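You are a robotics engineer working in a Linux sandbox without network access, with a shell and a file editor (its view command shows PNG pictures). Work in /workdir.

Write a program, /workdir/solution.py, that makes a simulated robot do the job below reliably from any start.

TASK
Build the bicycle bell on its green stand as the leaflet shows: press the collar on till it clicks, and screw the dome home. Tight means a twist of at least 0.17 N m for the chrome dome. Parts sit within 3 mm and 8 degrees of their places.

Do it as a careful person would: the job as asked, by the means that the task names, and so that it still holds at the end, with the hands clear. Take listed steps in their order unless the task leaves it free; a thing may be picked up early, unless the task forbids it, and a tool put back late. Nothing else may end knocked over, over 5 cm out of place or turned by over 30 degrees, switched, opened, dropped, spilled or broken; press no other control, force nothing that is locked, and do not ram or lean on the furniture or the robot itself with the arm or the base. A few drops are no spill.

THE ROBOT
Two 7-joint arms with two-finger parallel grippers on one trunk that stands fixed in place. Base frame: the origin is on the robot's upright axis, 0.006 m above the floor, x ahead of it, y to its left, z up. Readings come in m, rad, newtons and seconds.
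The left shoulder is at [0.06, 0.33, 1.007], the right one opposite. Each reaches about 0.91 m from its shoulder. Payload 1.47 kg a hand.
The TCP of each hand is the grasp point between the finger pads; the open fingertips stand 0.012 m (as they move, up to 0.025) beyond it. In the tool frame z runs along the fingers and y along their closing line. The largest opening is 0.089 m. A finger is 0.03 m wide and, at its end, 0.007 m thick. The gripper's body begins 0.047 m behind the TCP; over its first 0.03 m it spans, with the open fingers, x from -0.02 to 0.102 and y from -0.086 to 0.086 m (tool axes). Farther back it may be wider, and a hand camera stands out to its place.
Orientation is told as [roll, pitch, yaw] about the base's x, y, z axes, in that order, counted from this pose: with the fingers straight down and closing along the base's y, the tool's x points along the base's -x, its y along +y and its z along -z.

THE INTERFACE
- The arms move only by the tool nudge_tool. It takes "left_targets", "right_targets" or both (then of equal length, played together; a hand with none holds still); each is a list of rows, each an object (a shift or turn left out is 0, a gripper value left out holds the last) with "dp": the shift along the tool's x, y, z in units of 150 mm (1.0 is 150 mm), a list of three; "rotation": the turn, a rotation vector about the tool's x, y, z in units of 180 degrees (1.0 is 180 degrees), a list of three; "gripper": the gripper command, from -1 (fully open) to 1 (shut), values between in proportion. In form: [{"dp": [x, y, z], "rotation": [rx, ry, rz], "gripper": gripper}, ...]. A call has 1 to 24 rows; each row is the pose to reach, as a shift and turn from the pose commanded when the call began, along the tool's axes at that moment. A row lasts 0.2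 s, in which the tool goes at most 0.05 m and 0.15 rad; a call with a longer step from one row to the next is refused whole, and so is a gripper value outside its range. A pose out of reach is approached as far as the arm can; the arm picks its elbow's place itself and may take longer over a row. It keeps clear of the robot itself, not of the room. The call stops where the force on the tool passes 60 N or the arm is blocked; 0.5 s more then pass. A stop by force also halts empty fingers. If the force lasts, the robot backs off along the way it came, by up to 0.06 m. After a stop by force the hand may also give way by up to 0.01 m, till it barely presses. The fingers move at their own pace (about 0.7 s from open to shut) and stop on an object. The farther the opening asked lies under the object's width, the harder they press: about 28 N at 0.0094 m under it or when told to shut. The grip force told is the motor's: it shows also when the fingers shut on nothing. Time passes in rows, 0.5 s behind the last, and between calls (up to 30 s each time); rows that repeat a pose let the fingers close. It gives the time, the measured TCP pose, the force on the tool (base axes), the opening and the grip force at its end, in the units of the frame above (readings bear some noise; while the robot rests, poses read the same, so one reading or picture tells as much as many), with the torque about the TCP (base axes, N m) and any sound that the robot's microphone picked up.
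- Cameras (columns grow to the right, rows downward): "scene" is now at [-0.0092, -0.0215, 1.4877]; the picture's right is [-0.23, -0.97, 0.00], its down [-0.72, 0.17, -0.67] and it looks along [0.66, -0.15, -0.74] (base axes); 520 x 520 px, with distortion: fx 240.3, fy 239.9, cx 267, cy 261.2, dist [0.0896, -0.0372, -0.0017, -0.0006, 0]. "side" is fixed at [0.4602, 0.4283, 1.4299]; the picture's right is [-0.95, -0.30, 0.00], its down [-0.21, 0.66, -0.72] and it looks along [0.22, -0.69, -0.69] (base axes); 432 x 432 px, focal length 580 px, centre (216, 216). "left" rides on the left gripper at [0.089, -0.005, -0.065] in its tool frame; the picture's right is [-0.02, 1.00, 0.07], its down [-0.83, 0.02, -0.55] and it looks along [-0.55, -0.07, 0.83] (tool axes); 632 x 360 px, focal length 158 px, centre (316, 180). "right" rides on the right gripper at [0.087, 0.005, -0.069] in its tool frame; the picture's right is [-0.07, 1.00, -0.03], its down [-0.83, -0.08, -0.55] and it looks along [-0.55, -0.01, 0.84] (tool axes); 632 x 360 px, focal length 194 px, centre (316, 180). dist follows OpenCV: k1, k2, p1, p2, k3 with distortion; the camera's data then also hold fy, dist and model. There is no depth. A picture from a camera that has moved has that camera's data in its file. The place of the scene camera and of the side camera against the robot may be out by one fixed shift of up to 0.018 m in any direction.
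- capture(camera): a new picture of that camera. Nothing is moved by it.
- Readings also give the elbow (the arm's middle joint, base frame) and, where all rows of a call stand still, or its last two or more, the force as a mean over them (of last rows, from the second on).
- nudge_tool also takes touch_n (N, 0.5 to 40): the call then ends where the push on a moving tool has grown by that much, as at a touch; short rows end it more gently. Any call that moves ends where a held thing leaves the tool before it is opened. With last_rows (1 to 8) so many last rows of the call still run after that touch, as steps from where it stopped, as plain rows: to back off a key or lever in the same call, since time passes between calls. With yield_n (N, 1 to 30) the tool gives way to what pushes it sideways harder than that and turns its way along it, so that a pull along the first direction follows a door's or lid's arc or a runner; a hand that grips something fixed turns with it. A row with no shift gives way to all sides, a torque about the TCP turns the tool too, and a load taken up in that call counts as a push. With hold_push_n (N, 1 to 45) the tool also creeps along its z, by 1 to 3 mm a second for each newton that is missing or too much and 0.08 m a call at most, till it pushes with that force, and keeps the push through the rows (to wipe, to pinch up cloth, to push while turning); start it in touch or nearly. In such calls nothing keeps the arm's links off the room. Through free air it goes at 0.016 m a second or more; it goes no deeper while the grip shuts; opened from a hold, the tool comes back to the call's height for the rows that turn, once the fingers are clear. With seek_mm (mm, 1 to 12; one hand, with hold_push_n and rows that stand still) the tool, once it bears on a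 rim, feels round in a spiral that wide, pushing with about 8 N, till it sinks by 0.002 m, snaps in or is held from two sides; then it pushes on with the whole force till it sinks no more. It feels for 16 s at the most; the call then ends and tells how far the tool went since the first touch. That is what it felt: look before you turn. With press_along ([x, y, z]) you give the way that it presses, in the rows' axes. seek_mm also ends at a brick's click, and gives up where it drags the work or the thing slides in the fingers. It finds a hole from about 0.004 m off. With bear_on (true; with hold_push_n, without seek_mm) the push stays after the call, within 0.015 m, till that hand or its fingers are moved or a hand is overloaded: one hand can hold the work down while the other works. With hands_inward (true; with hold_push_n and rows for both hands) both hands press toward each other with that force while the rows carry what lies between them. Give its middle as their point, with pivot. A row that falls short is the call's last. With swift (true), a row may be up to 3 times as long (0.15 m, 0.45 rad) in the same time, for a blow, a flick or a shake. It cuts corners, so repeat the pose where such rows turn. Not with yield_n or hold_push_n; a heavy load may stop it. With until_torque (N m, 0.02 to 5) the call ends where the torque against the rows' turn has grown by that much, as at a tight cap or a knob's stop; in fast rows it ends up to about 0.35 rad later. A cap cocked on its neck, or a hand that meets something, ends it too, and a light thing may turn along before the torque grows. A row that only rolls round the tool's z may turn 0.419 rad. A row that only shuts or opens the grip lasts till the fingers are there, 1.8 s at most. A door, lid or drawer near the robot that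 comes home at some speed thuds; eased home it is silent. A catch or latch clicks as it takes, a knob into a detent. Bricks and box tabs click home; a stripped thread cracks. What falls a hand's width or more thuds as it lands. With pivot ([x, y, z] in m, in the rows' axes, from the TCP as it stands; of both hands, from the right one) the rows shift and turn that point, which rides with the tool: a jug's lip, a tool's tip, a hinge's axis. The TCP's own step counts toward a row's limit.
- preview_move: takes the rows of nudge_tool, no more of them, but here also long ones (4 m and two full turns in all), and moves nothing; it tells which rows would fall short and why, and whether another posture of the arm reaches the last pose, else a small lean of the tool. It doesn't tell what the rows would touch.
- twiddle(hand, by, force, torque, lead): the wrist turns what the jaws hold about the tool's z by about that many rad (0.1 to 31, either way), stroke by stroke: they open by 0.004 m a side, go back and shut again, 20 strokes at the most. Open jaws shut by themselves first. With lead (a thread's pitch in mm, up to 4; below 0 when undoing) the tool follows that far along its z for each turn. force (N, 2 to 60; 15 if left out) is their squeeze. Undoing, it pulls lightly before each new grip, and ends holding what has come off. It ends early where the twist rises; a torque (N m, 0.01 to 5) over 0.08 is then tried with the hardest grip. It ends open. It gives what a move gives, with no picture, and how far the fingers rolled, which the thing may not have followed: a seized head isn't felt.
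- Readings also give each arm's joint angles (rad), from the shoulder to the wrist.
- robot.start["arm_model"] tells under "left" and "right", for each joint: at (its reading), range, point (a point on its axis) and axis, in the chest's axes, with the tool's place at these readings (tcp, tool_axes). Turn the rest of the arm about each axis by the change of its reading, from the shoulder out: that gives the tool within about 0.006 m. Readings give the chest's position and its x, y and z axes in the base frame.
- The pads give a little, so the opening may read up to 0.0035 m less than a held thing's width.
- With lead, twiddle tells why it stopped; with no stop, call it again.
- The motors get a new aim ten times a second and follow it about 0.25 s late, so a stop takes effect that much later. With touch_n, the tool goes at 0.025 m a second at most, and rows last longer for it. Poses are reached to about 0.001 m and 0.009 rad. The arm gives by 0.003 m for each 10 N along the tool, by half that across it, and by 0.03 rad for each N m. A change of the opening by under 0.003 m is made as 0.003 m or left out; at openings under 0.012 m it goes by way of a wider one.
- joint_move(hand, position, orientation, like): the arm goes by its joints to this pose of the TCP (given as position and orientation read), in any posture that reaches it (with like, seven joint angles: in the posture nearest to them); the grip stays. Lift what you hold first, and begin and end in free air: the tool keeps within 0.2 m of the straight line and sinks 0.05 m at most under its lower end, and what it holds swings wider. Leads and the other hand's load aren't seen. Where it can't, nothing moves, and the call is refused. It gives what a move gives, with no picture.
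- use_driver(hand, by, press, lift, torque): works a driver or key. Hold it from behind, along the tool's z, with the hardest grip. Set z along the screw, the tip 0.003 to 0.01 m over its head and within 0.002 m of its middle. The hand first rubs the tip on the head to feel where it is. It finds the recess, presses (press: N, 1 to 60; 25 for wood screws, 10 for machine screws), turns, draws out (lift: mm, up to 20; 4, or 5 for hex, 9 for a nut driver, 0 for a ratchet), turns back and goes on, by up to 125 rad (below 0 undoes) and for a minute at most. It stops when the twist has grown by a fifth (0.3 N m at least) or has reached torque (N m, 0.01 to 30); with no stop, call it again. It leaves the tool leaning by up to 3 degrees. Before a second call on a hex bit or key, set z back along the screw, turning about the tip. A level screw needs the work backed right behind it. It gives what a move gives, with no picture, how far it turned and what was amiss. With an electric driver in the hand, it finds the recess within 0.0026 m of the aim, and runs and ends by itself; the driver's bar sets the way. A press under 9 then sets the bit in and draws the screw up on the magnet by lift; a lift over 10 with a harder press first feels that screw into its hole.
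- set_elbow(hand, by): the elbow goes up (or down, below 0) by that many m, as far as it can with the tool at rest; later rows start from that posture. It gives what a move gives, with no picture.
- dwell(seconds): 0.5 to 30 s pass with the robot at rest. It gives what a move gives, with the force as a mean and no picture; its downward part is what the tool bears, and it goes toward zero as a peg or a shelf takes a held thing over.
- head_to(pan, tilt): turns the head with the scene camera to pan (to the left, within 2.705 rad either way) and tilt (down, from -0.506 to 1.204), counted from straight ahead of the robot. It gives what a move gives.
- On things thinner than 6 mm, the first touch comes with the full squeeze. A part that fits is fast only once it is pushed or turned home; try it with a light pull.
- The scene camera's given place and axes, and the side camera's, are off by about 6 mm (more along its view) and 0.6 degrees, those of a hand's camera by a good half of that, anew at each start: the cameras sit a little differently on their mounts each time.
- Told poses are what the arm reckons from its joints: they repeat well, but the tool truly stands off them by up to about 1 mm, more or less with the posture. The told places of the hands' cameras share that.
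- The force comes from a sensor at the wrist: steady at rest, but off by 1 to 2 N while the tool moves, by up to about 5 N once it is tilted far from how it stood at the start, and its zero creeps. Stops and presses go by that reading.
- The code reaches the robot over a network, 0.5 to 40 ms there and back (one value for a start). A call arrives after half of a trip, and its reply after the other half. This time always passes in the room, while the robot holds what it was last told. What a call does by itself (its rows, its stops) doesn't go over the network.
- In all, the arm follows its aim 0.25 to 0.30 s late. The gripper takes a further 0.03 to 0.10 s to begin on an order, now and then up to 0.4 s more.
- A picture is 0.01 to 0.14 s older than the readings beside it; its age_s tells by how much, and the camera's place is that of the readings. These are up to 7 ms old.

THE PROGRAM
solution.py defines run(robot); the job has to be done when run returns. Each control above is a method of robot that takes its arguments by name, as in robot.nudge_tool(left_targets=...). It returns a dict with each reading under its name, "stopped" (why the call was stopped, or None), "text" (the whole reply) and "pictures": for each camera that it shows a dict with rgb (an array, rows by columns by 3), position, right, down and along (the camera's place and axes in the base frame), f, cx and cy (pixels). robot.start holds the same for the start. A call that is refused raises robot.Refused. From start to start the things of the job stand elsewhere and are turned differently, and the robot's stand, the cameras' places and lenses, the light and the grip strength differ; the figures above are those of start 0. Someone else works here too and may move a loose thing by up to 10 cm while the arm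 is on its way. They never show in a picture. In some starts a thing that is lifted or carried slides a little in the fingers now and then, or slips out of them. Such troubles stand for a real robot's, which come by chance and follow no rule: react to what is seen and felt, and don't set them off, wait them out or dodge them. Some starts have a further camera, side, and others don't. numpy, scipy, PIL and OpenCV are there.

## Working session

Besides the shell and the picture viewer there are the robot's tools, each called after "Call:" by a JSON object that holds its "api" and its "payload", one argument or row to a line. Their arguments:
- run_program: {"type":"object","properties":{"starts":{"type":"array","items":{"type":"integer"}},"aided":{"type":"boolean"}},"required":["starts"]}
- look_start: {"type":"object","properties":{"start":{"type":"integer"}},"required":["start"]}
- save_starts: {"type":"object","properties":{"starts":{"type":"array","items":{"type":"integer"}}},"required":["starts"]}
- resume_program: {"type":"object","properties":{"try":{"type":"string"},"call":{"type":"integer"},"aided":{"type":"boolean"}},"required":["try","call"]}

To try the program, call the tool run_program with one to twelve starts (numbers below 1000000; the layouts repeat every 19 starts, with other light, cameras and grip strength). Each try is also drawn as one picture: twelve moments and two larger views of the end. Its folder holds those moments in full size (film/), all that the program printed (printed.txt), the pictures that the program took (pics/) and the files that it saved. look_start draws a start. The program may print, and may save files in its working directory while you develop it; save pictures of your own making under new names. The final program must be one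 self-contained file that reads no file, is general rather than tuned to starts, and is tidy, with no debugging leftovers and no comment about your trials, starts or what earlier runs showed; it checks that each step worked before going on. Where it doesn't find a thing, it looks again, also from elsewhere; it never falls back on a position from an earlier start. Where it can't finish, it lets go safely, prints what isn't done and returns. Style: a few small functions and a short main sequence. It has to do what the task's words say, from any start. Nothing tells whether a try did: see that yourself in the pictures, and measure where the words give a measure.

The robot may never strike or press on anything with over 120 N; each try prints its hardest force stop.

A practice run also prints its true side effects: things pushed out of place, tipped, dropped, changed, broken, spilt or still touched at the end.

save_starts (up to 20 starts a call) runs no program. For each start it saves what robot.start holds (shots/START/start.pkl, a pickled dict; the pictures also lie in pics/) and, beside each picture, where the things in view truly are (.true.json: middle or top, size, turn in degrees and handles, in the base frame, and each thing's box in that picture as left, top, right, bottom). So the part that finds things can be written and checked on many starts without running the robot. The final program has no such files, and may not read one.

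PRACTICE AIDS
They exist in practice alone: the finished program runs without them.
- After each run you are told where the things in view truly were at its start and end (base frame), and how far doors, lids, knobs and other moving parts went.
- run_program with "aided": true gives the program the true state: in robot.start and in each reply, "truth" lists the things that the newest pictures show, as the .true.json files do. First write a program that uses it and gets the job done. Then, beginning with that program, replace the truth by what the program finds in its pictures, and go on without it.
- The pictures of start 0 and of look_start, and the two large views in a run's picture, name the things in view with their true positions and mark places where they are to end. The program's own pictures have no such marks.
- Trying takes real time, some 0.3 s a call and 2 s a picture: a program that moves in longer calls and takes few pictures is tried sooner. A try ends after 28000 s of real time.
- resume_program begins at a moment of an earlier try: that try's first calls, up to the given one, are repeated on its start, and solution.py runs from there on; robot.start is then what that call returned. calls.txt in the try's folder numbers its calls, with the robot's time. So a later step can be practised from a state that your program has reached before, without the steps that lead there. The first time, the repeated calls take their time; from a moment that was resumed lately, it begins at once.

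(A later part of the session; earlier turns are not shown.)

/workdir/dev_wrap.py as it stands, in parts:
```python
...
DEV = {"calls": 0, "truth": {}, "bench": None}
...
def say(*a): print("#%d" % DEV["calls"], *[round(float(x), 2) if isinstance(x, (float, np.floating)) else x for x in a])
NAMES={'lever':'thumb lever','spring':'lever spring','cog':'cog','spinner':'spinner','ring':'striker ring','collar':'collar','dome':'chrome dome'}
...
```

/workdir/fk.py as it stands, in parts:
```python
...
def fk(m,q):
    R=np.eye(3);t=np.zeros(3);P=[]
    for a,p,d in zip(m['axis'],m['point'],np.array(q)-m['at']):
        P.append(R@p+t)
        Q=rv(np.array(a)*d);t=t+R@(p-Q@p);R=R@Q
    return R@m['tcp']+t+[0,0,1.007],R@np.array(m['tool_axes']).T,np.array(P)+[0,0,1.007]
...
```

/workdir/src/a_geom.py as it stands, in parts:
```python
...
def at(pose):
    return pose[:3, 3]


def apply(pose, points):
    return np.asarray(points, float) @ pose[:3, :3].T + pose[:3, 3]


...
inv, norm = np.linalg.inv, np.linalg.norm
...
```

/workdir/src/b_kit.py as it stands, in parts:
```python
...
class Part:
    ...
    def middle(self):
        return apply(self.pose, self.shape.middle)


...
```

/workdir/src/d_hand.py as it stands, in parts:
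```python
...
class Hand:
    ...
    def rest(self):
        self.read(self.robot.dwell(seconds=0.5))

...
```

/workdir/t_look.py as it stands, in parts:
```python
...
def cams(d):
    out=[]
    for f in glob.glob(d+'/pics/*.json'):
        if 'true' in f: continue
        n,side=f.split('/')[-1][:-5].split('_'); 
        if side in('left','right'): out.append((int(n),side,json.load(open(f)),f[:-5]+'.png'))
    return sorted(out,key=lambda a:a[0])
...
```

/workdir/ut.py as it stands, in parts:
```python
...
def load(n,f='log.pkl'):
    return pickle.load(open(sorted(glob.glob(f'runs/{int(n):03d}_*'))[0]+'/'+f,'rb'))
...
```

```bash
cd /workdir && cat mk.sh fin.sh rs.sh lg.sh dev_wrap.py; python3 - <<'E'
from t_look import *
np.set_printoptions(precision=0,suppress=True,linewidth=200)
a=np.radians(-93);R=np.array([[np.cos(a),-np.sin(a),0],[np.sin(a),np.cos(a),0],[0,0,1]]);O=np.array([.697,-.024,.761])
out=[]
for c in cams('runs/068_start134'):
    p=(np.array(c[2]['position'])-O)@R*1000
    if 100<=c[0]<=200 or p[0]>330: out.append(f"{c[0]}{c[1][0]} {p}")
print('; '.join(out))
E
```

```text
#!/bin/bash
# mk.sh [extra.py] : dev build
cd /workdir; cat src/[a-y]_*.py $1 dev_wrap.py > solution.py; python3 -c "import ast;ast.parse(open('solution.py').read())"
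#!/bin/bash
cd /workdir; cat src/[a-y]_*.py | grep -v '#dev' > solution.py
python3 - <<'P'
import ast,re,builtins
s=open('solution.py').read();t=ast.parse(s)
for i,l in enumerate(s.split('\n'),1):
    if len(l)>120: print('long',i,len(l),l.strip()[:70])
loads={n.id for n in ast.walk(t) if isinstance(n,ast.Name) and isinstance(n.ctx,ast.Load)}|{n.attr for n in ast.walk(t) if isinstance(n,ast.Attribute) and isinstance(n.ctx,ast.Load)}
defs={n.name for n in ast.walk(t) if isinstance(n,(ast.FunctionDef,ast.ClassDef))}|{n.id for n in ast.walk(t) if isinstance(n,ast.Name) and isinstance(n.ctx,ast.Store)}|{n.attr for n in ast.walk(t) if isinstance(n,ast.Attribute) and isinstance(n.ctx,ast.Store)}|{n.arg for n in ast.walk(t) if isinstance(n,ast.arg)}|{(a.asname or a.name) for n in ast.walk(t) if isinstance(n,(ast.Import,ast.ImportFrom)) for a in n.names}
print('unused',defs-loads)
print('undefined',{n.id for n in ast.walk(t) if isinstance(n,ast.Name)}-defs-set(dir(builtins)))
for f in ast.walk(t):
    if isinstance(f,ast.FunctionDef):
        L={n.id for n in ast.walk(f) if isinstance(n,ast.Name) and isinstance(n.ctx,ast.Load)}
        S={n.id for n in ast.walk(f) if isinstance(n,ast.Name) and isinstance(n.ctx,ast.Store)}|{a.arg for a in f.args.args}
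        if S-L-{'_'}: print(f.name,S-L-{'_'})
print(len(s.split('\n')),'lines')
P
#!/bin/bash
# rs.sh RUN START CALL ["python line"] : dev build that resumes the build at that call
cd /workdir; python3 st.py $1 $2 $3 > /tmp/x.py; cat >> /tmp/x.py <<F

def run(robot):
    bench = restore(robot)
    ${4:-pass}
    any(attempt(clear_hands, bench) for _ in range(3))
    build(bench)
    any(attempt(clear_hands, bench) for _ in range(3))
    missing = [part.name for part in bench.parts if not part.fitted]
    print("Not done: " + ", ".join(missing) if missing else "The bell is built.")
F
./mk.sh /tmp/x.py
#!/bin/bash
# lg.sh RUN START [from to]
awk -v a=${3:-0} -v b=${4:-99999} '{n=$1; sub("#","",n); if (n+0>=a && n+0<=b || n+0==0) print}' /workdir/runs/$(printf %03d $1)_start$2/full.txt | sed -E "s/ +/ /g; s/\[ /[/g; s/hand would fall short': 'row [0-9, ]*//; s/\(1 is at the shoulder\)//; s/; another posture.*//; s/stopped in row ([0-9]+) \((left|right) hand\)/row \1/; s/the force on the tool changed by as much as was asked; the/touch/" | cut -c1-${W:-210}


# ---- development wrapper
import pickle, traceback, sys
np.set_printoptions(precision=2, suppress=True, linewidth=200)
LOG = []
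DEV = {"calls": 0, "truth": {}, "bench": None}
class Spy:
    def __init__(s, robot):
        s._r = robot; s.start = robot.start; s.Refused = robot.Refused; s.note(robot.start)
    def note(s, r):
        if r.get("truth"):
            names = {t["name"] for t in r["truth"]}
            for n in names:
                new = [t for t in r["truth"] if t["name"] == n]
                if len(new) >= len(DEV["truth"].get(n, [])): DEV["truth"][n] = new
        DEV["last"] = r
    def __getattr__(s, name):
        def call(**kw):
            DEV["calls"] += 1
            r = getattr(s._r, name)(**kw); s.note(r)
            extra = {k: v for k, v in r.items() if k not in s.start and k not in ("truth", "pictures", "text", "stopped") and "mean" not in k and "joints allow" not in k and "stopped in" not in k and "so far" not in k and "still pressing" not in k}
            if name != "capture" and "every row" not in r["text"] and (extra or r.get("stopped")): print("   #%d" % DEV["calls"], name, (r.get("stopped") or "")[:90], str(extra)[:400], [np.round(r.get(k + "_joint angles", []), 1) for k in ("left", "right") if k + "_targets" in kw and "short" in str(extra) + str(r.get("stopped"))] or "")
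            return r
        return call
def say(*a): print("#%d" % DEV["calls"], *[round(float(x), 2) if isinstance(x, (float, np.floating)) else x for x in a])
NAMES={'lever':'thumb lever','spring':'lever spring','cog':'cog','spinner':'spinner','ring':'striker ring','collar':'collar','dome':'chrome dome'}
def check(part, pose=None):
    pose = part.pose if pose is None else pose
    if pose is None: return "none"
    s = "%s lean %.0f" % (apply(inv(DEV["bench"].board_pose), at(pose)).round(1), lean(pose) / DEG)
    T = DEV["truth"].get(NAMES[part.name]); m = apply(pose, part.shape.middle)
    if not T: return s
    t = min(T, key=lambda t: norm(1000 * np.array(t["centre"]) - m))
    return s + " | true d %s tilt %s" % ((1000 * np.array(t["centre"]) - m).round(1), t["tilt"])
_look = Hand.look
def look(self):
    v = _look(self); b = DEV["bench"]; r = DEV["last"]
    pic = dict(r["pictures"][self.side]); pic["rgb"] = cv2.imencode(".png", pic["rgb"])[1]
    v.n = len(LOG)
    LOG.append(dict(call=DEV["calls"], tag="/".join(f.name for f in traceback.extract_stack()[-6:-1]), side=self.side, pic=pic, w=self.opening, truth=r.get("truth"),
                    stand=b.pose, board=b.board_pose, size=b.size, parts=[None if p.lost else p.pose for p in b.parts], fitted=[p.fitted for p in b.parts], edge=b.next_edge, joints=self.reply[self.side + "_joint angles"], load=b.parts.index(self.load) if self.load else None, grip=self.grip,
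                    told_mount=self.told_mount, errors=[(h.mount_error, h.arm_error) for h in b.hands]))
    return v
Hand.look = look
_init = Bench.__init__
def init(self, robot): DEV["bench"] = self; _init(self, robot)
Bench.__init__ = init
_run = run
def run(robot):
    import io; out = sys.stdout; sys.stdout = buf = io.StringIO()
    try: _run(Spy(robot))
    except Exception: traceback.print_exc(file=sys.stdout)
    finally:
        sys.stdout = out; text = buf.getvalue(); open("full.txt", "w").write(text)
        print("\n".join(l[:200] for l in text.splitlines() if any(w in l for w in ("Trouble", "Error", "Not done", "built")))[-500:])
        b = DEV["bench"]
        pickle.dump(dict(views=LOG, start=dict(b.robot.start), truth=DEV["truth"], errors=[(h.mount_error, h.arm_error) for h in b.hands], stand=b.pose, board=b.board_pose, size=b.size), open("log.pkl", "wb"))
100l [-258.   12.  200.]; 104l [-124.   16.  201.]; 108l [-32. -86. 105.]; 111l [ -61. -149.   96.]; 116l [-100.  -74.  105.]; 122l [-181.  -64.   77.]; 144r [283.  10. 203.]; 147r [141.  15. 204.]; 150r [-77.  -8. 203.]; 154r [ 60.  31. 203.]; 159l [-259.   11.  201.]; 163l [-124.   15.  200.]; 168r [ 37.  30. 187.]; 171r [-46.   9. 188.]; 174r [ -4. -65. 178.]; 179r [ 59. -32. 179.]; 182r [287. -14. 106.]; 186r [263.  15. 108.]; 189r [256.  -8. 107.]; 192r [150. -51. 175.]; 196r [228.  46. 175.]; 199r [ -2.  49. 175.]; 291r [335. -91.  76.]; 294r [331.  66. 210.]; 370r [ 387. -159.  104.]; 382r [ 394. -141.  104.]; 387r [ 339. -192.   90.]; 390r [340. -57. 121.]; 499r [433.  25. 122.]; 502r [440.  42. 121.]; 505r [433. -44. 143.]; 508r [445.  17. 119.]; 511r [439. -34.  95.]; 514r [437. -34.  95.]; 517r [439. -13. 106.]; 520r [446.  42. 120.]; 524r [447.  43. 120.]; 589r [ 405. -148.  109.]; 603r [ 405.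 -148.  109.]; 683r [ 404. -156.  109.]; 695r [ 409. -142.  109.]; 698r [ 331. -111.  113.]; 782r [ 403. -174.  108.]; 785r [ 380. -100.  108.]; 795r [ 419. -137.  109.]; 798r [344. -93. 124.]; 861r [ 433. -134.  114.]; 865r [ 341. -215.   89.]; 872r [ 445. -146.  124.]; 875r [ 435. -197.  101.]; 878r [ 435. -198.  100.]; 881r [ 430. -132.  125.]; 884r [ 438. -118.  125.]; 949r [433.  36. 100.]; 960r [434.  33.  97.]; 964r [336. -35.  83.]; 968r [441.  68. 123.]; 1026r [ 403. -149.  109.]; 1035r [ 383. -129.  111.]; 1045r [ 398. -134.  108.]; 1101r [433.  -6.  96.]; 1104r [421.  19. 106.]; 1107r [422.  59. 108.]; 1110r [424.  58. 108.]; 1121r [425.  49. 107.]; 1124r [433.  -4.  95.]; 1127r [432.  -4.  95.]; 1186r [ 413. -119.  105.]
```

```bash
cd /workdir && cat src/g_grasp.py
```

```text
# ---------------------------------------------------------------- planning a grasp

RELEASE, STROKE = 5.0, np.pi / 2
TILTS, ANGLES = np.arange(-30, 61, 6) * DEG, np.arange(0, 360, 3) * DEG


@dataclasses.dataclass
class Plan:
    """The hand takes a part at the pick pose and lets it go at the put pose: on its seat, or else on the board."""
    hand: Hand
    pick: np.ndarray
    opening: float
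    width: float
    grip: np.ndarray
    put: np.ndarray
    fits: bool


def by_cost(choices):
    return sorted(choices, key=lambda choice: choice[0])


def refined(choices, refine):
    """Takes choices that come cheapest first, and yields in that order the dearer ones that refine makes of them."""
    waiting = []
    for choice in choices:
        while waiting and waiting[0][0] <= choice[0]:
            yield waiting.pop(0)
        waiting = by_cost([*waiting, *refine(*choice)])
    yield from waiting


def hand_room(things, pose, opening):
    """The room about a hand at this pose and on its way down to it."""
    room = 4.0
    for height in (0, 4, 10, 18, 28):
        if room > 0:
            room = gap(hand_shape(round(opening)), above(pose, height), things, room)
    return room


def pick_room(bench, hand, part, pose, width):
    """The room about a hand that takes the part at this pose, and the opening to come with."""
    cores = apply(pose, finger_cores(width))
    if (np.any(cores[:, 2] < bench.ground.under(cores))
            or not hand.reaches(pose, 4) or not hand.reaches(above(pose, 30), 2)
            or any(norm(at(miss)) < 4 and norm(turn_of(miss)) < 10 * DEG
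                   for miss in (inv(pose) @ failed for failed in part.failed_picks))):
        return 0, width
    room, choices = gap(hand_shape(round(width)), pose, bench.things(part), 4), [(0, width)]
    for opening in width + np.array([14, 9, 5]):
        if room > 0.3 and choices[-1][0] < 0.8 * room:
            choices.append((min(room, hand_room(bench.things(), pose, opening)), opening))
    return max(choices)


def tool_on(frame, width, offset, tilt):
    """The pose of a tool with its fingertips on a hold, set off along the pads and tilted camera side up."""
    return frame @ DOWN @ turn(y=tilt) @ shift(offset, 0, 2 - fingertip(width))


def fitting_grips(bench, part):
    """The ways to hold the part on its seat, the best first: (cost, hand, width, grip, the tool's pose)."""
    things, seat = bench.things(part), bench.seat(part)
    strokes = [about(at(seat), turn(z=-share * STROKE)) for share in ((0, 0.5, 1) if part.name == "dome" else (0,))]

    def tried(cost, frame, width, offset, tilt):
        for hand, twin, flip in itertools.product(bench.hands, part.twins[:max(1, part.symmetry // 2)], (0, np.pi)):
            grip = inv(tool_on(frame @ turn(z=flip), width, offset, tilt * DEG))
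            sweep = strokes @ seat @ twin @ inv(grip)
            if hand.reaches(above(sweep[0], part.entry + 8), 2) and all(hand.reaches(pose, 3) for pose in sweep):
                room = min(hand_room(things, above(pose, part.slack), opening)
                           for pose in sweep for opening in (width, width + RELEASE))
                if room > 0.3:
                    yield cost + 1 / room - 0.25, hand, width, grip, sweep[0]

    holds = enumerate(part.holds[:2 if part.name == "spinner" else 1])
    return refined(by_cost((2 * rank + 0.02 * offset ** 2 + 0.4 * abs(tilt), *hold, offset, tilt)
                           for rank, hold in holds for offset in (0, -5, 5, 9) for tilt in range(-12, 25, 6)), tried)


def fit_to_take(bench, part, pose, margin=0):
    """Tells whether the part is upright enough. The dome's lean is hard to see, so it has to be clear of edges."""
    if part.name != "dome":
        return min(map(lean, pose @ part.twins)) < 50 * DEG
    under, around = (bench.ground.under(at(pose) + circle(bench.size * radius + margin, 0)) for radius in (22, 38))
    return lean(pose) < 5 * DEG and around.max() < under.min() + 1


def direct_plans(bench, part):
    """The plans that take the part straight to its seat, the best first."""
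    def tried(cost, hand, width, grip, put):
        for pick in part.pose @ part.twins @ inv(grip):
            if lean(pick @ DOWN) < 45 * DEG:
                room, opening = pick_room(bench, hand, part, pick, width)
                if room > 0.4:
                    roll = abs(hand.wrist(pick)[1] - hand.wrist(put)[1])
                    yield (cost + 2 / room - 0.5 + 0.2 * roll + 3 * lean(pick @ DOWN) ** 2,
                           Plan(hand, pick, opening, width, grip, put, True))

    others = [other for other in bench.parts if other is not part]
    due = all(other.fitted for other in others[:bench.parts.index(part)]) and not any(map(bench.astray, others))
    if due and fit_to_take(bench, part, part.pose):
        for _, plan in refined(fitting_grips(bench, part), tried):
            yield plan


def spot_room(bench, part, point):
    """How far a place is from anything that rises over it."""
    ring = np.vstack([point + circle(radius, 4) for radius in range(2, 37, 3)])
    taken = [shape.distances(apply(inv(pose), ring)) < 3 for shape, pose in bench.things(part)]
    return norm(ring - point, axis=1)[np.any([bench.ground.under(ring) > ring[:, 2], *taken], axis=0)].min(initial=36)


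def stretch_to(hands, point):
    """How far the nearest of these arms stretches to get at a place from above."""
    return min(hand.wrist(shift(*point + 50 * UP) @ DOWN)[0] for hand in hands)


def free_spots(bench, part, hands):
    """Places on the board that these hands reach from above; first come the roomy ones, far from its edges."""
    choices = []
    for x, y in itertools.product(range(-190, 191, 20), (-84, -72, -55, -35, -15, 0, 15)):
        point = apply(bench.board_pose, (bench.size * x, bench.size * y, 0))
        if stretch_to(hands, point) < FULL_STRETCH - 25 and (room := spot_room(bench, part, point)) > 14:
            choices.append((0.4 * max(0, -50 - y, abs(x) - 160) + 0.04 * norm(point - part.middle()) - room, point))
    return [point for _, point in by_cost(choices)]


def can_stand_up(bench, part, pose):
    """Tells whether a hand could lean in along the bore of a tipped part, as it must to stand it up."""
    tool = (shift(*apply(pose, part.shape.middle) + 15 * UP) @ turn(z=np.arctan2(pose[1, 2], pose[0, 2]))
            @ tool_on(np.eye(4), 40, 12, TILTS[-1]))
    swerves = [about(at(pose), turn(z=angle * DEG)) @ tool for angle in (-12, 0, 12)]
    return (any(all(hand.reaches(tool, 15) for tool in swerves) for hand in bench.hands)
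            and all(gap(hand_shape(70), shift(z=-8) @ tool, bench.things(part)) > 1 for tool in swerves))


def can_fit(bench, part, pose, grips):
    """Tells whether one of these grips, if any is known, could take the part once it has settled upright."""
    pose = shift(*at(pose)[:2], bench.ground.under(at(pose))) @ turn(z=heading(pose))
    picks = ((hand, pick, width) for _, hand, width, grip, _ in grips
             for pick in pose @ part.twins[:part.symmetry] @ inv(grip))
    return fit_to_take(bench, part, pose, 5) and (not grips or any(
        pick_room(bench, hand, part, pick, width)[0] > 0.5 and hand.reaches(pick, 12) for hand, pick, width in picks))


def resting_places(bench, part):
    """The free spots for the part, and the best grips for fitting it from there."""
    grips = list(itertools.islice(fitting_grips(bench, part), 8))
    return free_spots(bench, part, {grip[1] for grip in grips} or bench.hands), grips


def resting_puts(bench, hand, part, grip, width, tilt, spots, grips):
    """The poses at which a tool with this tilt can set the part down on one of the spots, fit to be taken again."""
    things, tool = bench.things(part), DOWN @ turn(y=tilt)
    body = hand_shape(round(width)).sparse
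    lowest = min(apply(tool @ grip, part.shape.sparse)[:, 2].min(), apply(tool, body)[:, 2].min() - 1)
    tool = shift(*-apply(tool @ grip, part.shape.middle)[:2], -lowest) @ tool
    poses = [(rank, shift(*spot) @ turn(z=heading(bench.board_pose) + yaw * DEG) @ tool)
             for rank, spot in enumerate(spots) for yaw in range(0, 360, 15)]
    for _, pose in by_cost((rank + 4 * abs(hand.wrist(pose)[1]), pose) for rank, pose in poses
                           if hand.reaches(pose, 6) and hand.reaches(above(pose, 40), 2)):
        rest = pose @ grip
        if (np.ptp(bench.ground.under(apply(rest, part.shape.sparse))) < 1
                and gap(part.shape, rest, things[:1] + things[2:]) > 8
                and gap(hand_shape(round(width + 30)), above(pose, 6), things) > 5
                and hand_room(things, pose, width + RELEASE + 3) > 0.4
                and (can_fit(bench, part, rest, grips) if lean(rest) < 65 * DEG else can_stand_up(bench, part, rest))):
            yield pose


def level_holds(part):
    """The holds that lie about level: (frame, width, slope, the part's pose once narrow jaws have squared it)."""
    for (frame, width), twin, flip in itertools.product(part.holds, part.twins, (0, np.pi)):
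        hold = part.pose @ twin @ frame @ turn(z=flip)
        slope = np.arcsin(hold[2, 1].clip(-1, 1))
        level = shift(*at(hold)) @ turn(z=np.arctan2(-hold[0, 1], hold[1, 1]))
        if abs(slope) > 38 * DEG or flip and part.symmetry == ROUND and frame[2, 2] > 0.5:
            continue
        if width < 20:
            yield level, width, slope, level @ turn(x=-slope) @ inv(level) @ part.pose @ twin
        else:
            yield level @ turn(x=slope), width, slope, part.pose @ twin


def depths(points):
    """How far the lowest of the points is under the origin, after each of the turns about y."""
    return (np.outer(np.sin(ANGLES), points[:, 0]) - np.outer(np.cos(ANGLES), points[:, 2])).max(1)


def settling_costs(part, pose):
    """For each of the turns about y, how badly the part would lie once it is let go; least if it ends upright."""
    heights = depths(apply(pose, part.shape.sparse) - apply(pose, part.flesh.mean(0)))
    starts = rests = np.arange(len(ANGLES))
    for _ in range(40):
        rests = rests + np.argmin([heights.take(rests + step, mode="wrap") for step in (-1, 0, 1)], axis=0) - 1
    leans = np.array([lean(turn(y=angle) @ pose) for angle in ANGLES]).take(rests, mode="wrap")
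    return maximum_filter((20 + 15 * leans) * (leans > 27 * DEG), 7, mode="wrap") + ((rests - starts) / 6) ** 2


def interim_grips(part):
    """The ways to take the part and turn it, the best first: (pick pose, width, grip, the tilt for letting go)."""
    tilts, offsets, ends = np.meshgrid(TILTS, np.arange(-15, 16, 3), TILTS)
    steps, choices = ((ends - tilts) / ANGLES[1]).round().astype(int), []
    for frame, width, slope, pose in level_holds(part):
        local = inv(frame) @ pose
        fall = 3 + 15 * abs(np.sin(ends)) - offsets * np.sin(ends) - depths(apply(local, part.shape.sparse))[steps]
        costs = (settling_costs(part, local)[steps] + (fall.clip(0) / 5) ** 2 + 4 * tilts ** 2 + 2 * ends ** 2
                 + abs(offsets / 8) ** 3 + 6 * abs(slope))
        choices += [(costs[n].min(), frame, width, offsets[n][0], tilts[n][0], pose, TILTS[costs[n].argmin()])
                    for n in np.ndindex(costs.shape[:2])]
    for _, frame, width, offset, tilt, pose, end in by_cost(choices):
        pick = tool_on(frame, width, offset, tilt)
        yield pick, width, inv(pick) @ pose, end


def interim_plans(bench, part, least):
    """Plans with at least this room that set the part down where it is easier to take, the best first."""
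    places = resting_places(bench, part)
    hands = sorted(bench.hands, key=lambda hand: norm(hand.shoulder - part.middle()))
    for pick, width, grip, tilt in interim_grips(part):
        for hand in hands:
            room, opening = pick_room(bench, hand, part, pick, width)
            if room > least and gap(hand_shape(round(width + 2)), np.eye(4), [(part.shape, grip)]) > 0.3:
                for put in itertools.islice(resting_puts(bench, hand, part, grip, width, tilt, *places), 3):
                    yield Plan(hand, pick, opening, width, grip, put, False)


def choose_plan(bench, part):
    """The best plan that the arm can carry out, or None."""
    plans = itertools.chain(itertools.islice(direct_plans(bench, part), 8),
                            interim_plans(bench, part, 0.8), interim_plans(bench, part, 0.1))
    for plan in itertools.islice((plan for plan in plans if bench.apart(plan.hand, plan.pick, plan.put)), 60):
        hand, height = plan.hand, at(bench.pose)[2] + 130
        bench.park(but=hand)
        if hand.can_follow(hand.raised(plan.pick, height), plan.pick, hand.raised(plan.pick, height),
                           hand.raised(plan.put, height), plan.put):
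            say('plan', part.name, hand.side, 'FIT' if plan.fits else 'interim', 'w', plan.width, plan.opening, 'tilt', np.arcsin([plan.pick[2, 0], plan.put[2, 0]]).round(3) // DEG, 'ends', round(lean(plan.put @ plan.grip) / DEG), 'at', at(inv(bench.pose) @ plan.put @ plan.grip).round(), 'yaw', round(heading(inv(bench.pose) @ plan.put) / DEG), 'grip', at(plan.grip).round(), 'room', pick_room(bench, hand, part, plan.pick, plan.width)[0])  #dev
            return plan
    return None


def choose_meeting(bench, giver, back):
    """The poses at which both hands, facing each other over the board with jaws crosswise, hold the giver's load."""
    taker, choices = bench.other(giver), []
    toward = turn(y=np.pi / 2 if giver.side == "left" else -np.pi / 2)
    for x, roll, cross in itertools.product((-110, 0), range(0, 360, 30), (-90, 90)):
        meeting = bench.pose @ shift(x, -20, 190) @ toward @ turn(z=roll * DEG)
        give = meeting @ inv(giver.grip)
        take = meeting @ turn(z=heading(inv(giver.grip)) + cross * DEG) @ tool_on(*giver.load.holds[0], 0, 0)
        choices.append((max(abs(giver.wrist(give)[1]), abs(taker.wrist(take)[1])) + x / 100, give, take))
    for _, give, take in by_cost(choices):
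        routes = bench.route(giver, give), bench.route(taker, take @ back)
        if all(routes) and giver.can_follow(*routes[0], give @ back) and taker.can_follow(*routes[1], take):
            say('meeting', at(inv(bench.pose) @ give), giver.wrist(give), taker.wrist(take), give[:3, 0], take[:3, 0])  #dev
            return give, take
    raise Trouble("the hands cannot meet")


def push_ways(bench, part):
    """The level shifts along which the part can slide, first those that end where it is easiest to take."""
    bottom, choices = apply(part.pose, part.shape.sparse)[:, 2].min(), []
    for direction in circle(1, 0)[1:] @ bench.pose[:3, :3].T:
        for length in range(4, 70, 4):
            if gap(part.shape, shift(*length * direction + UP) @ part.pose, bench.things(part)) < -0.5:
                break
            end = np.append(part.middle()[:2], bottom) + length * direction
            brink = max(0, abs(apply(inv(bench.board_pose), end)[1]) - 70)
            strain = max(0, stretch_to(bench.hands, end) - FULL_STRETCH + 25)
            if length % 12 == 8 and brink < 55:
                cost = 0.05 * length + 0.3 * (brink + strain) - spot_room(bench, part, end)
                choices.append((cost, length * direction))
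    return [way for _, way in by_cost(choices)]


def push_starts(part, way):
    """The poses from which shut fingers meet the part squarely, if they go this way; the most upright first."""
    frame = shift(*part.middle()) @ turn(z=np.arctan2(way[1], way[0]))
    skin = apply(inv(frame) @ part.pose, part.shape.sparse)
    heights = {skin[:, 2].min() + 1.2, max(skin[:, 2].min() + 1.2, skin[:, 2].max() - 7)}
    for roll, pitch, face in sorted(box(range(-72, 73, 18), range(-30, 31, 15), range(0, 360, 90)) * DEG,
                                    key=lambda angles: norm(angles[:2])):
        slant = turn(y=pitch) @ turn(x=roll)
        corners = apply(turn(z=face) @ DOWN, box((-15, 15), (-7, 7), (fingertip(0),)))
        edge = apply(slant, corners[corners[:, 0] > 0])
        lowest = edge[edge[:, 2] < edge[:, 2].min() + 0.1].mean(0)
        for height, aside in itertools.product(sorted(heights), (0, -5, 5, -10, 10)):
            back = np.min(skin[:, 0] - (skin[:, 2] - height).clip(0) * np.tan(pitch)) - 3
            pose = shift(*(back, aside, height) - lowest) @ slant @ turn(z=face) @ DOWN
            *contacts, behind = apply(inv(pose), [(0, -1, height + 2), (0, 1, height + 2), (-900, 0, height + 2)])
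            if jaw_shape(0).hides(np.array(contacts), behind).all():
                yield frame @ pose


def choose_push(bench, part):
    """A hand, and the start and the end of a stroke with which it pushes the part out of a tight place."""
    def free(*poses):
        return all(gap(hand_shape(0), pose, bench.things(part), 1) > 0.6 for pose in poses)

    for way in push_ways(bench, part)[:40]:
        for start, hand in itertools.product(push_starts(part, way), bench.hands):
            end = shift(*way + 3 * unit(way)) @ start
            stations = [start @ shift(z=-60), start, end, end @ shift(z=-60)]
            if (all(hand.reaches(pose, 4) for pose in stations) and free(start, end) and bench.apart(hand, *stations)
                    and all(free(*hand.line(*leg, 6)) for leg in itertools.pairwise(stations))):
                return hand, start, end
    for other in bench.parts:
        other.lost, other.failed_picks = not other.fitted, []
    raise Trouble(f"the {part.name} cannot be taken where it lies")
```

```bash
cd /workdir && cat fk.py | head -40; cat ed.py; python3 - <<'E'
import pickle,numpy as np
np.set_printoptions(precision=3,suppress=True,linewidth=200)
st=pickle.load(open('shots/129/start.pkl','rb'))
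for k in ('right_position','right_orientation','right_joint angles','right_elbow','left_joint angles'): print(k,st[k])
for k,v in st['arm_model']['right'].items(): print(k,np.array(v))
E
grep -l "forearm\|blocked (" runs/*/full.txt runs/*/printed.txt | tr '\n' ' '; grep -c "slipped" runs/*/full.txt | grep -v ":0" | tr '\n' ' '
```

```text
from mot import *
from scipy.optimize import least_squares
def fk(m,q):
    R=np.eye(3);t=np.zeros(3);P=[]
    for a,p,d in zip(m['axis'],m['point'],np.array(q)-m['at']):
        P.append(R@p+t)
        Q=rv(np.array(a)*d);t=t+R@(p-Q@p);R=R@Q
    return R@m['tcp']+t+[0,0,1.007],R@np.array(m['tool_axes']).T,np.array(P)+[0,0,1.007]
if __name__=='__main__':
  d=pickle.load(open('shots/0/start.pkl','rb'))
  for side,sg in(('left',1),('right',-1)):
    m=d['arm_model'][side]
    def f(q):
        p,R,_=fk(m,q);return np.r_[p-[.54,sg*.33,1.06],lg(R.T@rz(-sg*1.57)@R0),q[2]]
    q=least_squares(f,[0,.1,0,1.9,0,1.3,1.5]).x;print(side,q,f(q).round(3));print(fk(m,q)[2])
def sub(f,a,b):
    s=open(f).read(); assert a in s,(f,a); open(f,'w').write(s.replace(a,b))
def between(f,a,b,new):
    s=open(f).read(); i=s.index(a); j=s.index(b,i) if b else len(s); open(f,'w').write(s[:i]+new+s[j:])
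right_position [0.2213, -0.5753, 1.0557]
right_orientation [0.0, 0.002, 0.0]
right_joint angles [-1.667, -0.742, 0.468, 2.335, 0.309, 1.496, 1.808]
right_elbow [0.0989, -0.1701, 1.255]
left_joint angles [0.483, 0.082, 0.166, 1.813, -0.014, 1.248, -2.489]
at [-1.667 -0.742  0.468  2.335  0.309  1.495  1.808]
range [[-3.054  3.054]
 [-2.025  2.059]
 [-3.054  3.054]
 [-0.052  3.159]
 [-3.054  3.054]
 [-1.658  3.107]
 [-3.054  3.054]]
point [[ 0.06  -0.33   0.   ]
 [ 0.06  -0.33   0.   ]
 [ 0.079 -0.133  0.216]
 [ 0.099 -0.17   0.248]
 [ 0.204 -0.501  0.295]
 [ 0.204 -0.501  0.295]
 [ 0.221 -0.575  0.199]]
axis [[ 0.     0.     1.   ]
 [ 0.995 -0.096  0.   ]
 [ 0.065  0.673  0.737]
 [ 0.92   0.246 -0.305]
 [ 0.234 -0.969 -0.075]
 [ 0.972  0.235 -0.001]
 [-0.001 -0.001 -1.   ]]
slides [False False False False False False False]
tcp [ 0.221 -0.575  0.049]
tool_axes [[-1.    -0.     0.001]
 [-0.     1.    -0.001]
 [-0.001 -0.001 -1.   ]]
runs/027_start8/full.txt runs/029_start39/full.txt runs/029_start55/full.txt runs/036_start39/full.txt runs/036_start42/full.txt runs/037_start58/full.txt runs/037_start75/full.txt runs/040_start82/full.txt runs/052_start82/full.txt runs/052_start91/full.txt runs/053_start82/full.txt runs/055_start82/full.txt runs/056_start82/full.txt runs/057_start82/full.txt runs/058_start101/full.txt runs/058_start96/full.txt runs/058_start98/full.txt runs/066_start111/full.txt runs/066_start114/full.txt runs/068_start134/printed.txt runs/022_start4/full.txt:1 runs/025_start4/full.txt:1 runs/025_start6/full.txt:1 runs/025_start8/full.txt:2 runs/029_start43/full.txt:2 runs/029_start46/full.txt:1 runs/029_start48/full.txt:1 runs/029_start56/full.txt:2 runs/036_start48/full.txt:1 runs/037_start48/full.txt:1 runs/037_start62/full.txt:2 runs/037_start70/full.txt:1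 runs/037_start73/full.txt:1 runs/037_start75/full.txt:1 runs/052_start79/full.txt:1 runs/052_start92/full.txt:1 runs/058_start103/full.txt:1 runs/066_start105/full.txt:2 runs/066_start106/full.txt:1 runs/066_start114/full.txt:1 
```

```bash
cd /workdir && grep -H "forearm\|blocked (" runs/*/full.txt | sed -E 's/runs\/0?//; s/\/full.txt: +/ /' | cut -c1-190 | awk '{k=$1; c[k]++; if (c[k]<=2) print}'; cat > /tmp/xa.py <<'E'

_play = Hand.play
def play(self, poses, opening=None, **options):
    b = DEV["bench"]; K = inv(b.pose); held = self.load
    if held and len(poses) > 8 and norm(at(poses[-1]) - at(self.pose)) > 20:
        say('  carry', held.name, [tuple(apply(K @ p @ self.grip, held.shape.middle).round().astype(int).tolist()) for p in poses[::3]])
    try: ok = _play(self, poses, opening, **options)
    except Trouble:
        say('  SLIP at', apply(K, held.middle()), 'tool z', (K @ self.pose)[:3, 2], self.reply["stopped"], self.reply.get("heard"), self.opening)
        for _ in range(2):
            for cam in (self.side, "side"):
                try: r = self.robot.capture(camera=cam)
                except self.robot.Refused: continue
                say('   truth', r.get("t"), [apply(K, 1000 * np.array(t["centre"])) for t in r.get("truth", []) if t["name"] == NAMES[held.name]])
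            self.rest()
        raise
    if "blocked" in str(self.reply["stopped"]):
        say('  BLOCK', at(K @ self.pose), 'z', (K @ self.pose)[:3, 2], 'flange', apply(K @ self.pose, (0, 0, -247)), 'elbow', apply(K, 1000 * np.array(self.reply[self.side + "_elbow"])), self.reply[self.side + "_joint angles"])
    return ok
Hand.play = play
E
./mk.sh /tmp/xa.py
```

```text
27_start8 #14 nudge_tool stopped in row 20 (right hand): the arm was blocked; the commanded pose is now the measure {'the right forearm leant on something, up to 48 N': '', 'hardest press of
29_start39 #449 nudge_tool stopped in row 10 (right hand): the arm was blocked (hand on something outside); the comma {} 
29_start39 #450 nudge_tool stopped in row 10 (right hand): the arm was blocked (hand on something outside); the comma {} 
29_start55 #546 nudge_tool stopped in row 10 (right hand): the arm was blocked (hand on something outside); the comma {} 
36_start39 #473 nudge_tool stopped in row 10 (right hand): the arm was blocked (hand on something outside); the comma {'heard': 'snap'} 
36_start42 #422 nudge_tool stopped in row 10 (left hand): the arm was blocked (hand on something outside); the comman {'heard': 'snap'} 
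37_start58 #449 nudge_tool stopped in row 10 (right hand): the arm was blocked (hand on something outside); the comma {'heard': 'snap'} 
37_start75 #505 nudge_tool stopped in row 10 (right hand): the arm was blocked (hand on something outside); the comma {} 
40_start82 #481 nudge_tool stopped in row 10 (left hand): the arm was blocked (hand on something outside); the comman {'heard': 'snap'} 
52_start82 #493 nudge_tool stopped in row 10 (left hand): the arm was blocked (hand on something outside); the comman {} 
52_start82 #494 nudge_tool stopped in row 10 (left hand): the arm was blocked (hand on something outside); the comman {} 
52_start91 #420 nudge_tool stopped in row 10 (right hand): the arm was blocked (hand on something outside); the comma {'heard': 'snap'} 
53_start82 #10 nudge_tool stopped in row 10 (left hand): the arm was blocked (hand on something outside); the comman {} 
53_start82/full.txt:stopped in row 10 (left hand): the arm was blocked (hand on something outside); the commanded pose is now the measured one
53_start82 #11 nudge_tool stopped in row 10 (left hand): the arm was blocked (hand on something outside); the comman {} 
53_start82/full.txt:stopped in row 10 (left hand): the arm was blocked (hand on something outside); the commanded pose is now the measured one
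55_start82 #12 nudge_tool stopped in row 20 (left hand): the arm was blocked (hand on something outside); the comman {} 
56_start82 #6 nudge_tool stopped in row 10 (left hand): the arm was blocked (hand on something outside); the comman {'heard': 'snap'} 
57_start82 #6 nudge_tool stopped in row 10 (left hand): the arm was blocked (hand on something outside); the comman {'heard': 'snap'} 
58_start101 #488 nudge_tool stopped in row 10 (left hand): the arm was blocked (hand on something outside); the comman {'heard': 'snap'} 
58_start96 #444 nudge_tool stopped in row 10 (right hand): the arm was blocked (hand on something outside); the comma {'heard': 'snap'} 
58_start98 #484 nudge_tool stopped in row 10 (left hand): the arm was blocked (hand on something outside); the comman {'heard': 'snap'} 
66_start111 #454 nudge_tool stopped in row 10 (right hand): the arm was blocked (hand on something outside); the comma {'heard': 'snap'} 
66_start114 #469 nudge_tool stopped in row 10 (right hand): the arm was blocked (hand on something outside); the comma {'heard': 'snap'} 
```

Call:
{"api": "run_program", "payload": {
  "starts": [134,116],
  "aided": true
}}

```text
start 134: the program ran to its end; ended at 1389 s after 705 calls; force stops 0; side effects: none; picture: runs/070_start134/film.png
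truly, at the start (base frame, m): thumb lever middle [0.603, 0.05, 0.755], turned -30.0 degrees; cog middle [0.664, 0.061, 0.764], turned 42.0 degrees; spinner middle [0.579, -0.052, 0.752], turned -103.0 degrees; chrome dome middle [0.674, -0.277, 0.753], turned 90.0 degrees
truly, at the end (base frame, m): thumb lever middle [0.678, -0.016, 0.826], turned -90.0 degrees; cog middle [0.7, -0.038, 0.82], turned 41.0 degrees; spinner middle [0.699, -0.025, 0.825], turned -86.0 degrees; striker ring middle [0.699, -0.008, 0.831], turned -94.0 degrees; striker ring middle [0.7, -0.042, 0.831], turned -132.0 degrees; collar middle [0.7, -0.025, 0.833], turned 90.0 degrees; chrome dome middle [0.7, -0.025, 0.834], turned 83.0 degrees; black lock nut middle [0.643, 0.298, 0.762], turned -93.0 degrees; lock washer middle [0.637, 0.351, 0.763], turned -93.0 degrees; hub cone middle [0.701, 0.294, 0.763], turned -93.0 degrees; snap ring middle [0.696, 0.366, 0.763], turned -93.0 degrees; hub sprocket middle [0.684, 0.453, 0.762], turned -93.0 degrees; driver middle [0.77, 0.3, 0.764], turned -93.0 degrees; ball cage middle [0.777, 0.377, 0.756], turned -93.0 degrees; ball ring middle [0.779, 0.459, 0.76], turned -93.0 degrees; axle stand middle [0.755, 0.557, 0.813], turned -93.0 degrees
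The bell is built.

start 116: the program ran to its end; ended at 1313 s after 678 calls; force stops 0; side effects: none; picture: runs/070_start116/film.png
truly, at the start (base frame, m): thumb lever middle [0.611, 0.049, 0.759], turned -175.0 degrees; cog middle [0.613, -0.117, 0.77], turned -116.0 degrees; spinner middle [0.704, -0.037, 0.77], turned -151.0 degrees; striker ring middle [0.586, -0.273, 0.77], turned -84.0 degrees; striker ring middle [0.579, -0.319, 0.77], turned 96.0 degrees; chrome dome middle [0.687, -0.366, 0.771], turned -40.0 degrees; bell base middle [0.637, -0.201, 0.802], turned -98.0 degrees; bicycle bell board middle [0.634, -0.2, 0.761], turned -98.0 degrees; black lock nut middle [0.609, 0.119, 0.77], turned -96.0 degrees; lock washer middle [0.605, 0.174, 0.771], turned -96.0 degrees; hub cone middle [0.669, 0.113, 0.771], turned -96.0 degrees; leaflet middle [0.855, -0.259, 0.876], turned -95.0 degrees
truly, at the end (base frame, m): thumb lever middle [0.617, -0.189, 0.828], turned -98.0 degrees; lever spring middle [0.62, -0.196, 0.824], turned 127.0 degrees; cog middle [0.634, -0.213, 0.823], turned -130.0 degrees; spinner middle [0.636, -0.201, 0.828], turned -93.0 degrees; striker ring middle [0.636, -0.185, 0.833], turned -146.0 degrees; striker ring middle [0.634, -0.217, 0.833], turned 71.0 degrees; chrome dome middle [0.636, -0.201, 0.836], turned -18.0 degrees; lock washer middle [0.605, 0.174, 0.771], turned -96.0 degrees; black lock nut middle [0.609, 0.119, 0.77], turned -96.0 degrees; hub cone middle [0.669, 0.113, 0.771], turned -96.0 degrees; snap ring middle [0.666, 0.188, 0.771], turned -96.0 degrees; hub sprocket middle [0.658, 0.278, 0.77], turned -96.0 degrees; driver middle [0.74, 0.116, 0.772], turned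 -96.0 degrees; ball cage middle [0.751, 0.196, 0.764], turned -96.0 degrees; ball ring middle [0.757, 0.28, 0.768], turned -96.0 degrees; axle stand middle [0.736, 0.382, 0.823], turned -96.0 degrees
The bell is built.
```

```bash
cd /workdir && cp old/final_v30.py solution.py; for s in 134 116; do grep -E "carry|plan " runs/070_start$s/full.txt | sed -E 's/ +/ /g; s/, /,/g' | cut -c1-330; done
```

```text
#93 plan lever left interim w 2.09 7.09 tilt [-18. 59.] ends 13 at [-125. -21. 2.] yaw 30 grip [-17. 31. 30.] room 1.01
#106 carry lever [(-68,-99,30),(-68,-95,32),(-71,-84,37),(-75,-75,42),(-82,-67,45),(-90,-58,46),(-99,-48,45),(-108,-37,42),(-118,-24,38),(-125,-14,35),(-125,-14,27)]
#125 plan lever left FIT w 2.09 16.09 tilt [0. 0.] ends 0 at [ -2. -18. 61.] yaw 126 grip [ 0. 31. 31.] room 4
#139 carry lever [(-123,-16,40),(-109,-12,40),(-98,-6,40),(-90,1,40),(-86,7,40),(-86,7,57),(-86,7,110),(-70,1,110),(-22,-16,110),(-7,-22,110)]
#174 plan spring left FIT w 11.07 25.07 tilt [11. 11.] ends 0 at [ -2. -18. 63.] yaw 88 grip [-10. 0. 27.] room 2.15
#187 carry spring [(-73,43,34),(-66,37,34),(-66,37,86),(-66,37,104),(-28,4,104),(-2,-18,104)]
#220 plan cog right FIT w 17.47 31.47 tilt [ 0. -0.] ends 0 at [13. -0. 61.] yaw -168 grip [ 5. 0. 28.] room 4
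#234 carry cog [(-83,-40,54),(-81,-43,82),(-64,-35,82),(-64,-35,105),(-48,-28,105),(-2,-7,105),(13,0,105)]
#266 plan spinner right FIT w 11.65 16.65 tilt [0. 0.] ends 0 at [ 0. -0. 61.] yaw 0 grip [ 0. -0. 35.] room 1.7
#279 carry spinner [(34,-118,30),(29,-100,30),(23,-81,30),(23,-81,78),(23,-81,111),(14,-49,111),(0,0,111),(0,0,111)]
#314 plan ring right FIT w 13.01 27.01 tilt [-7. -6.] ends 0 at [-17. -0. 75.] yaw 0 grip [ 0. -0. 25.] room 1.79
#328 carry ring [(72,-39,40),(60,-34,40),(60,-34,90),(60,-34,107),(14,-14,107),(-17,0,107)]
#358 plan ring right FIT w 13.01 27.01 tilt [-0. -1.] ends 0 at [16. 1. 75.] yaw -177 grip [ 0. 0. 25.] room 1.66
#372 carry ring [(123,-41,39),(92,-29,39),(72,-21,39),(72,-21,71),(72,-21,102),(35,-6,102),(17,1,102)]
#404 plan collar right FIT w 11.65 25.65 tilt [0. 0.] ends 0 at [-0. 0. 75.] yaw 0 grip [ 0. -0. 27.] room 3.13
#418 carry collar [(93,29,33),(81,25,33),(81,25,86),(81,25,104),(32,10,104),(0,0,104)]
#474 plan dome right interim w 57.27 71.27 tilt [-0. -0.] ends 0 at [146. -0. -0.] yaw 105 grip [-0. 0. 22.] room 1.65
#487 carry dome [(253,-10,44),(247,-10,44),(230,-8,44),(212,-6,44),(194,-5,44),(176,-3,44),(158,-1,44),(146,0,44),(146,0,26)]
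#505 plan dome right FIT w 57.27 71.27 tilt [0. 0.] ends 0 at [ 0. -0. 68.] yaw 98 grip [ 0. 0. 22.] room 1.6
#519 carry dome [(145,1,43),(127,1,43),(109,1,43),(109,1,94),(109,1,111),(55,1,111),(0,0,111),(0,0,111)]
#93 plan lever right FIT w 1.96 6.96 tilt [-7. -7.] ends 0 at [ -2. -17. 58.] yaw 126 grip [-8. 29. 31.] room 2.5
#107 carry lever [(-242,-66,35),(-227,-63,35),(-183,-54,35),(-141,-43,35),(-103,-31,35),(-91,-27,35),(-91,-27,87),(-91,-27,105),(-40,-23,105),(-6,-20,105)]
#143 plan spring right FIT w 10.4 24.4 tilt [-0. 0.] ends 0 at [ -2. -17. 59.] yaw 88 grip [ 5. 0. 27.] room 1.6
#156 carry spring [(-76,32,39),(-72,30,39),(-72,30,70),(-72,30,100),(-44,11,100),(-2,-17,100),(-2,-17,100)]
#189 plan cog right FIT w 16.42 30.42 tilt [-0. -0.] ends 0 at [13. 0. 58.] yaw -168 grip [ 5. 0. 28.] room 3.95
#202 carry cog [(-74,-36,39),(-66,-31,39),(-66,-31,70),(-66,-31,100),(-35,-19,100),(12,0,100),(12,0,100)]
#233 plan spinner right FIT w 10.95 24.95 tilt [ 0. -0.] ends 0 at [ 0. -0. 58.] yaw -180 grip [ 5. 0. 34.] room 4
#246 carry spinner [(-159,38,39),(-121,28,39),(-83,18,39),(-83,18,56),(-83,18,105),(-66,14,105),(-17,4,105),(0,0,105)]
#282 plan ring right FIT w 12.22 26.22 tilt [0. 0.] ends 1 at [-16. 0. 70.] yaw 0 grip [ 0. -0. 25.] room 1.7
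#295 carry ring [(77,-41,39),(72,-38,39),(66,-36,39),(61,-34,39),(61,-34,58),(61,-34,97),(30,-20,97),(-16,0,97),(-16,0,97)]
#326 plan ring right FIT w 12.22 26.22 tilt [-0. -1.] ends 1 at [16. 0. 71.] yaw -180 grip [ 0. 0. 25.] room 1.6
#340 carry ring [(111,-36,40),(71,-21,40),(71,-21,59),(71,-21,97),(34,-7,97),(16,0,97)]
#380 plan collar right FIT w 10.95 24.95 tilt [0. 0.] ends 0 at [-0. -0. 71.] yaw 0 grip [ 0. -0. 27.] room 2.69
#393 carry collar [(78,28,39),(78,28,59),(78,28,98),(47,17,98),(-1,0,98),(-1,0,98)]
#448 plan dome right interim w 53.83 67.83 tilt [-0. -0.] ends 0 at [136. 16. -0.] yaw 90 grip [-0. 0. 23.] room 1.47
#461 carry dome [(156,72,42),(155,69,42),(152,60,42),(149,51,42),(145,42,42),(142,33,42),(139,24,42),(136,15,42),(136,15,25),(136,15,25)]
#479 plan dome right FIT w 53.83 67.83 tilt [-2. 0.] ends 0 at [ 0. 0. 64.] yaw 83 grip [ 0. 0. 23.] room 1.1
#492 carry dome [(136,16,42),(134,16,42),(125,15,42),(117,14,42),(108,13,42),(108,13,58),(108,13,105),(90,10,105),(36,4,105),(0,0,105)]
```

```bash
cd /workdir && cat > t_elbow.py <<'E'
from fk import *
import glob,sys
np.set_printoptions(precision=0,suppress=True,linewidth=200)
for f in sorted(sum((glob.glob(f'runs/{r}_start*/log.pkl') for r in sys.argv[1:]),[]),key=lambda f:int(f.split('start')[1].split('/')[0])%19):
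    L=pickle.load(open(f,'rb')); m=L['start']['arm_model']['right']; K=np.linalg.inv(L['board']); rows=[]
    for v in L['views']:
        if v['side']=='right':
            p,R,P=fk(m,v['joints']); P=np.vstack([P,p])*1000@K[:3,:3].T+K[:3,3]
            rows.append((P[2:4,0].max(),P[4,0],P[6,0],P[7,0],v['call'],v['tag'].split('/')[-4:-2],P[0,0]))
    if not rows: continue
    a=max(rows); b=max(rows,key=lambda r:r[1]); s=int(f.split('start')[1].split('/')[0])
    print(s%19,s,'shoulder',round(a[6]),'| elbow max',np.array(a[:4]),a[4],a[5][0],'| wrist max',np.array(b[:4]),b[4],b[5][0])
E
python3 t_elbow.py 070 066 058 052
```

```text
0 114 shoulder 265 | elbow max [342. 246. 221. 222.] 65 survey_bench | wrist max [274. 292. 300. 292.] 12 <genexpr>
0 95 shoulder 265 | elbow max [324. 242. 221. 221.] 65 survey_bench | wrist max [277. 287. 291. 283.] 12 <genexpr>
1 134 shoulder 342 | elbow max [397. 246. 211. 211.] 65 survey_bench | wrist max [375. 337. 297. 244.] 470 locate
1 115 shoulder 341 | elbow max [394. 247. 213. 213.] 65 survey_bench | wrist max [352. 333. 326. 320.] 12 <genexpr>
1 96 shoulder 342 | elbow max [477. 313. 263. 247.] 471 attempt | wrist max [477. 313. 263. 247.] 471 attempt
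2 116 shoulder 210 | elbow max [395. 204. 154. 154.] 319 locate | wrist max [308. 240. 219. 218.] 65 survey_bench
2 97 shoulder 211 | elbow max [397. 206. 156. 157.] 313 locate | wrist max [345. 243. 198. 123.] 461 locate
2 78 shoulder 211 | elbow max [413. 211. 159. 159.] 319 locate | wrist max [363. 256. 225. 225.] 65 survey_bench
3 98 shoulder 320 | elbow max [384. 255. 215. 208.] 513 attempt | wrist max [381. 313. 266. 196.] 505 locate
3 79 shoulder 321 | elbow max [370. 252. 224. 223.] 65 survey_bench | wrist max [356. 301. 257. 188.] 607 locate
4 99 shoulder 265 | elbow max [362. 227. 187. 181.] 364 locate | wrist max [354. 312. 263. 191.] 478 locate
5 100 shoulder 275 | elbow max [354. 193. 152. 152.] 473 attempt | wrist max [285. 253. 245. 228.] 12 <genexpr>
6 120 shoulder 200 | elbow max [295. 193. 165. 164.] 390 locate | wrist max [213. 255. 265. 285.] 12 <genexpr>
6 101 shoulder 199 | elbow max [301. 226. 200. 197.] 161 locate | wrist max [212. 251. 261. 281.] 12 <genexpr>
6 82 shoulder 202 | elbow max [296. 206. 176. 173.] 129 locate | wrist max [216. 297. 323. 344.] 12 <genexpr>
7 102 shoulder 218 | elbow max [371. 212. 170. 170.] 173 locate | wrist max [348. 356. 313. 238.] 474 locate
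7 45 shoulder 217 | elbow max [358. 282. 259. 259.] 434 attempt | wrist max [334. 348. 307. 232.] 425 locate
8 103 shoulder 287 | elbow max [380. 288. 262. 262.] 531 attempt | wrist max [371. 353. 307. 234.] 523 locate
9 104 shoulder 353 | elbow max [413. 283. 244. 228.] 431 attempt | wrist max [373. 308. 254. 184.] 423 locate
10 105 shoulder 292 | elbow max [339. 241. 217. 217.] 65 survey_bench | wrist max [301. 276. 272. 251.] 12 <genexpr>
11 106 shoulder 263 | elbow max [377. 207. 165. 165.] 365 locate | wrist max [345. 284. 266. 266.] 677 fit_part
12 107 shoulder 175 | elbow max [339. 198. 160. 161.] 323 locate | wrist max [330. 323. 288. 213.] 472 locate
12 88 shoulder 175 | elbow max [378. 211. 191. 251.] 428 locate | wrist max [347. 279. 247. 231.] 439 attempt
13 108 shoulder 235 | elbow max [437. 233. 181. 181.] 321 locate | wrist max [380. 258. 224. 224.] 65 survey_bench
13 89 shoulder 236 | elbow max [448. 223. 168. 168.] 318 locate | wrist max [238. 257. 267. 250.] 12 <genexpr>
14 109 shoulder 229 | elbow max [369. 298. 265. 249.] 451 fit_part | wrist max [369. 298. 265. 249.] 451 fit_part
14 90 shoulder 229 | elbow max [313. 209. 177. 177.] 321 locate | wrist max [292. 272. 259. 244.] 444 attempt
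15 110 shoulder 222 | elbow max [354. 186. 142. 143.] 334 fit_part | wrist max [321. 307. 263. 190.] 439 locate
15 91 shoulder 222 | elbow max [309. 238. 217. 217.] 447 attempt | wrist max [264. 243. 203. 131.] 468 locate
15 72 shoulder 221 | elbow max [352. 211. 174. 174.] 315 locate | wrist max [323. 309. 266. 192.] 430 locate
16 111 shoulder 219 | elbow max [333. 205. 170. 169.] 358 locate | wrist max [305. 312. 280. 206.] 473 locate
16 92 shoulder 220 | elbow max [342. 249. 220. 220.] 622 attempt | wrist max [295. 302. 269. 195.] 613 locate
17 112 shoulder 235 | elbow max [434. 218. 166. 166.] 397 locate | wrist max [414. 290. 247. 232.] 521 fit_part
17 93 shoulder 234 | elbow max [395. 203. 155. 155.] 379 locate | wrist max [342. 277. 250. 234.] 501 attempt
18 113 shoulder 257 | elbow max [342. 198. 160. 161.] 302 locate | wrist max [267. 274. 278. 271.] 12 <genexpr>
18 94 shoulder 256 | elbow max [408. 301. 268. 265.] 462 attempt | wrist max [408. 301. 268. 265.] 462 attempt
```

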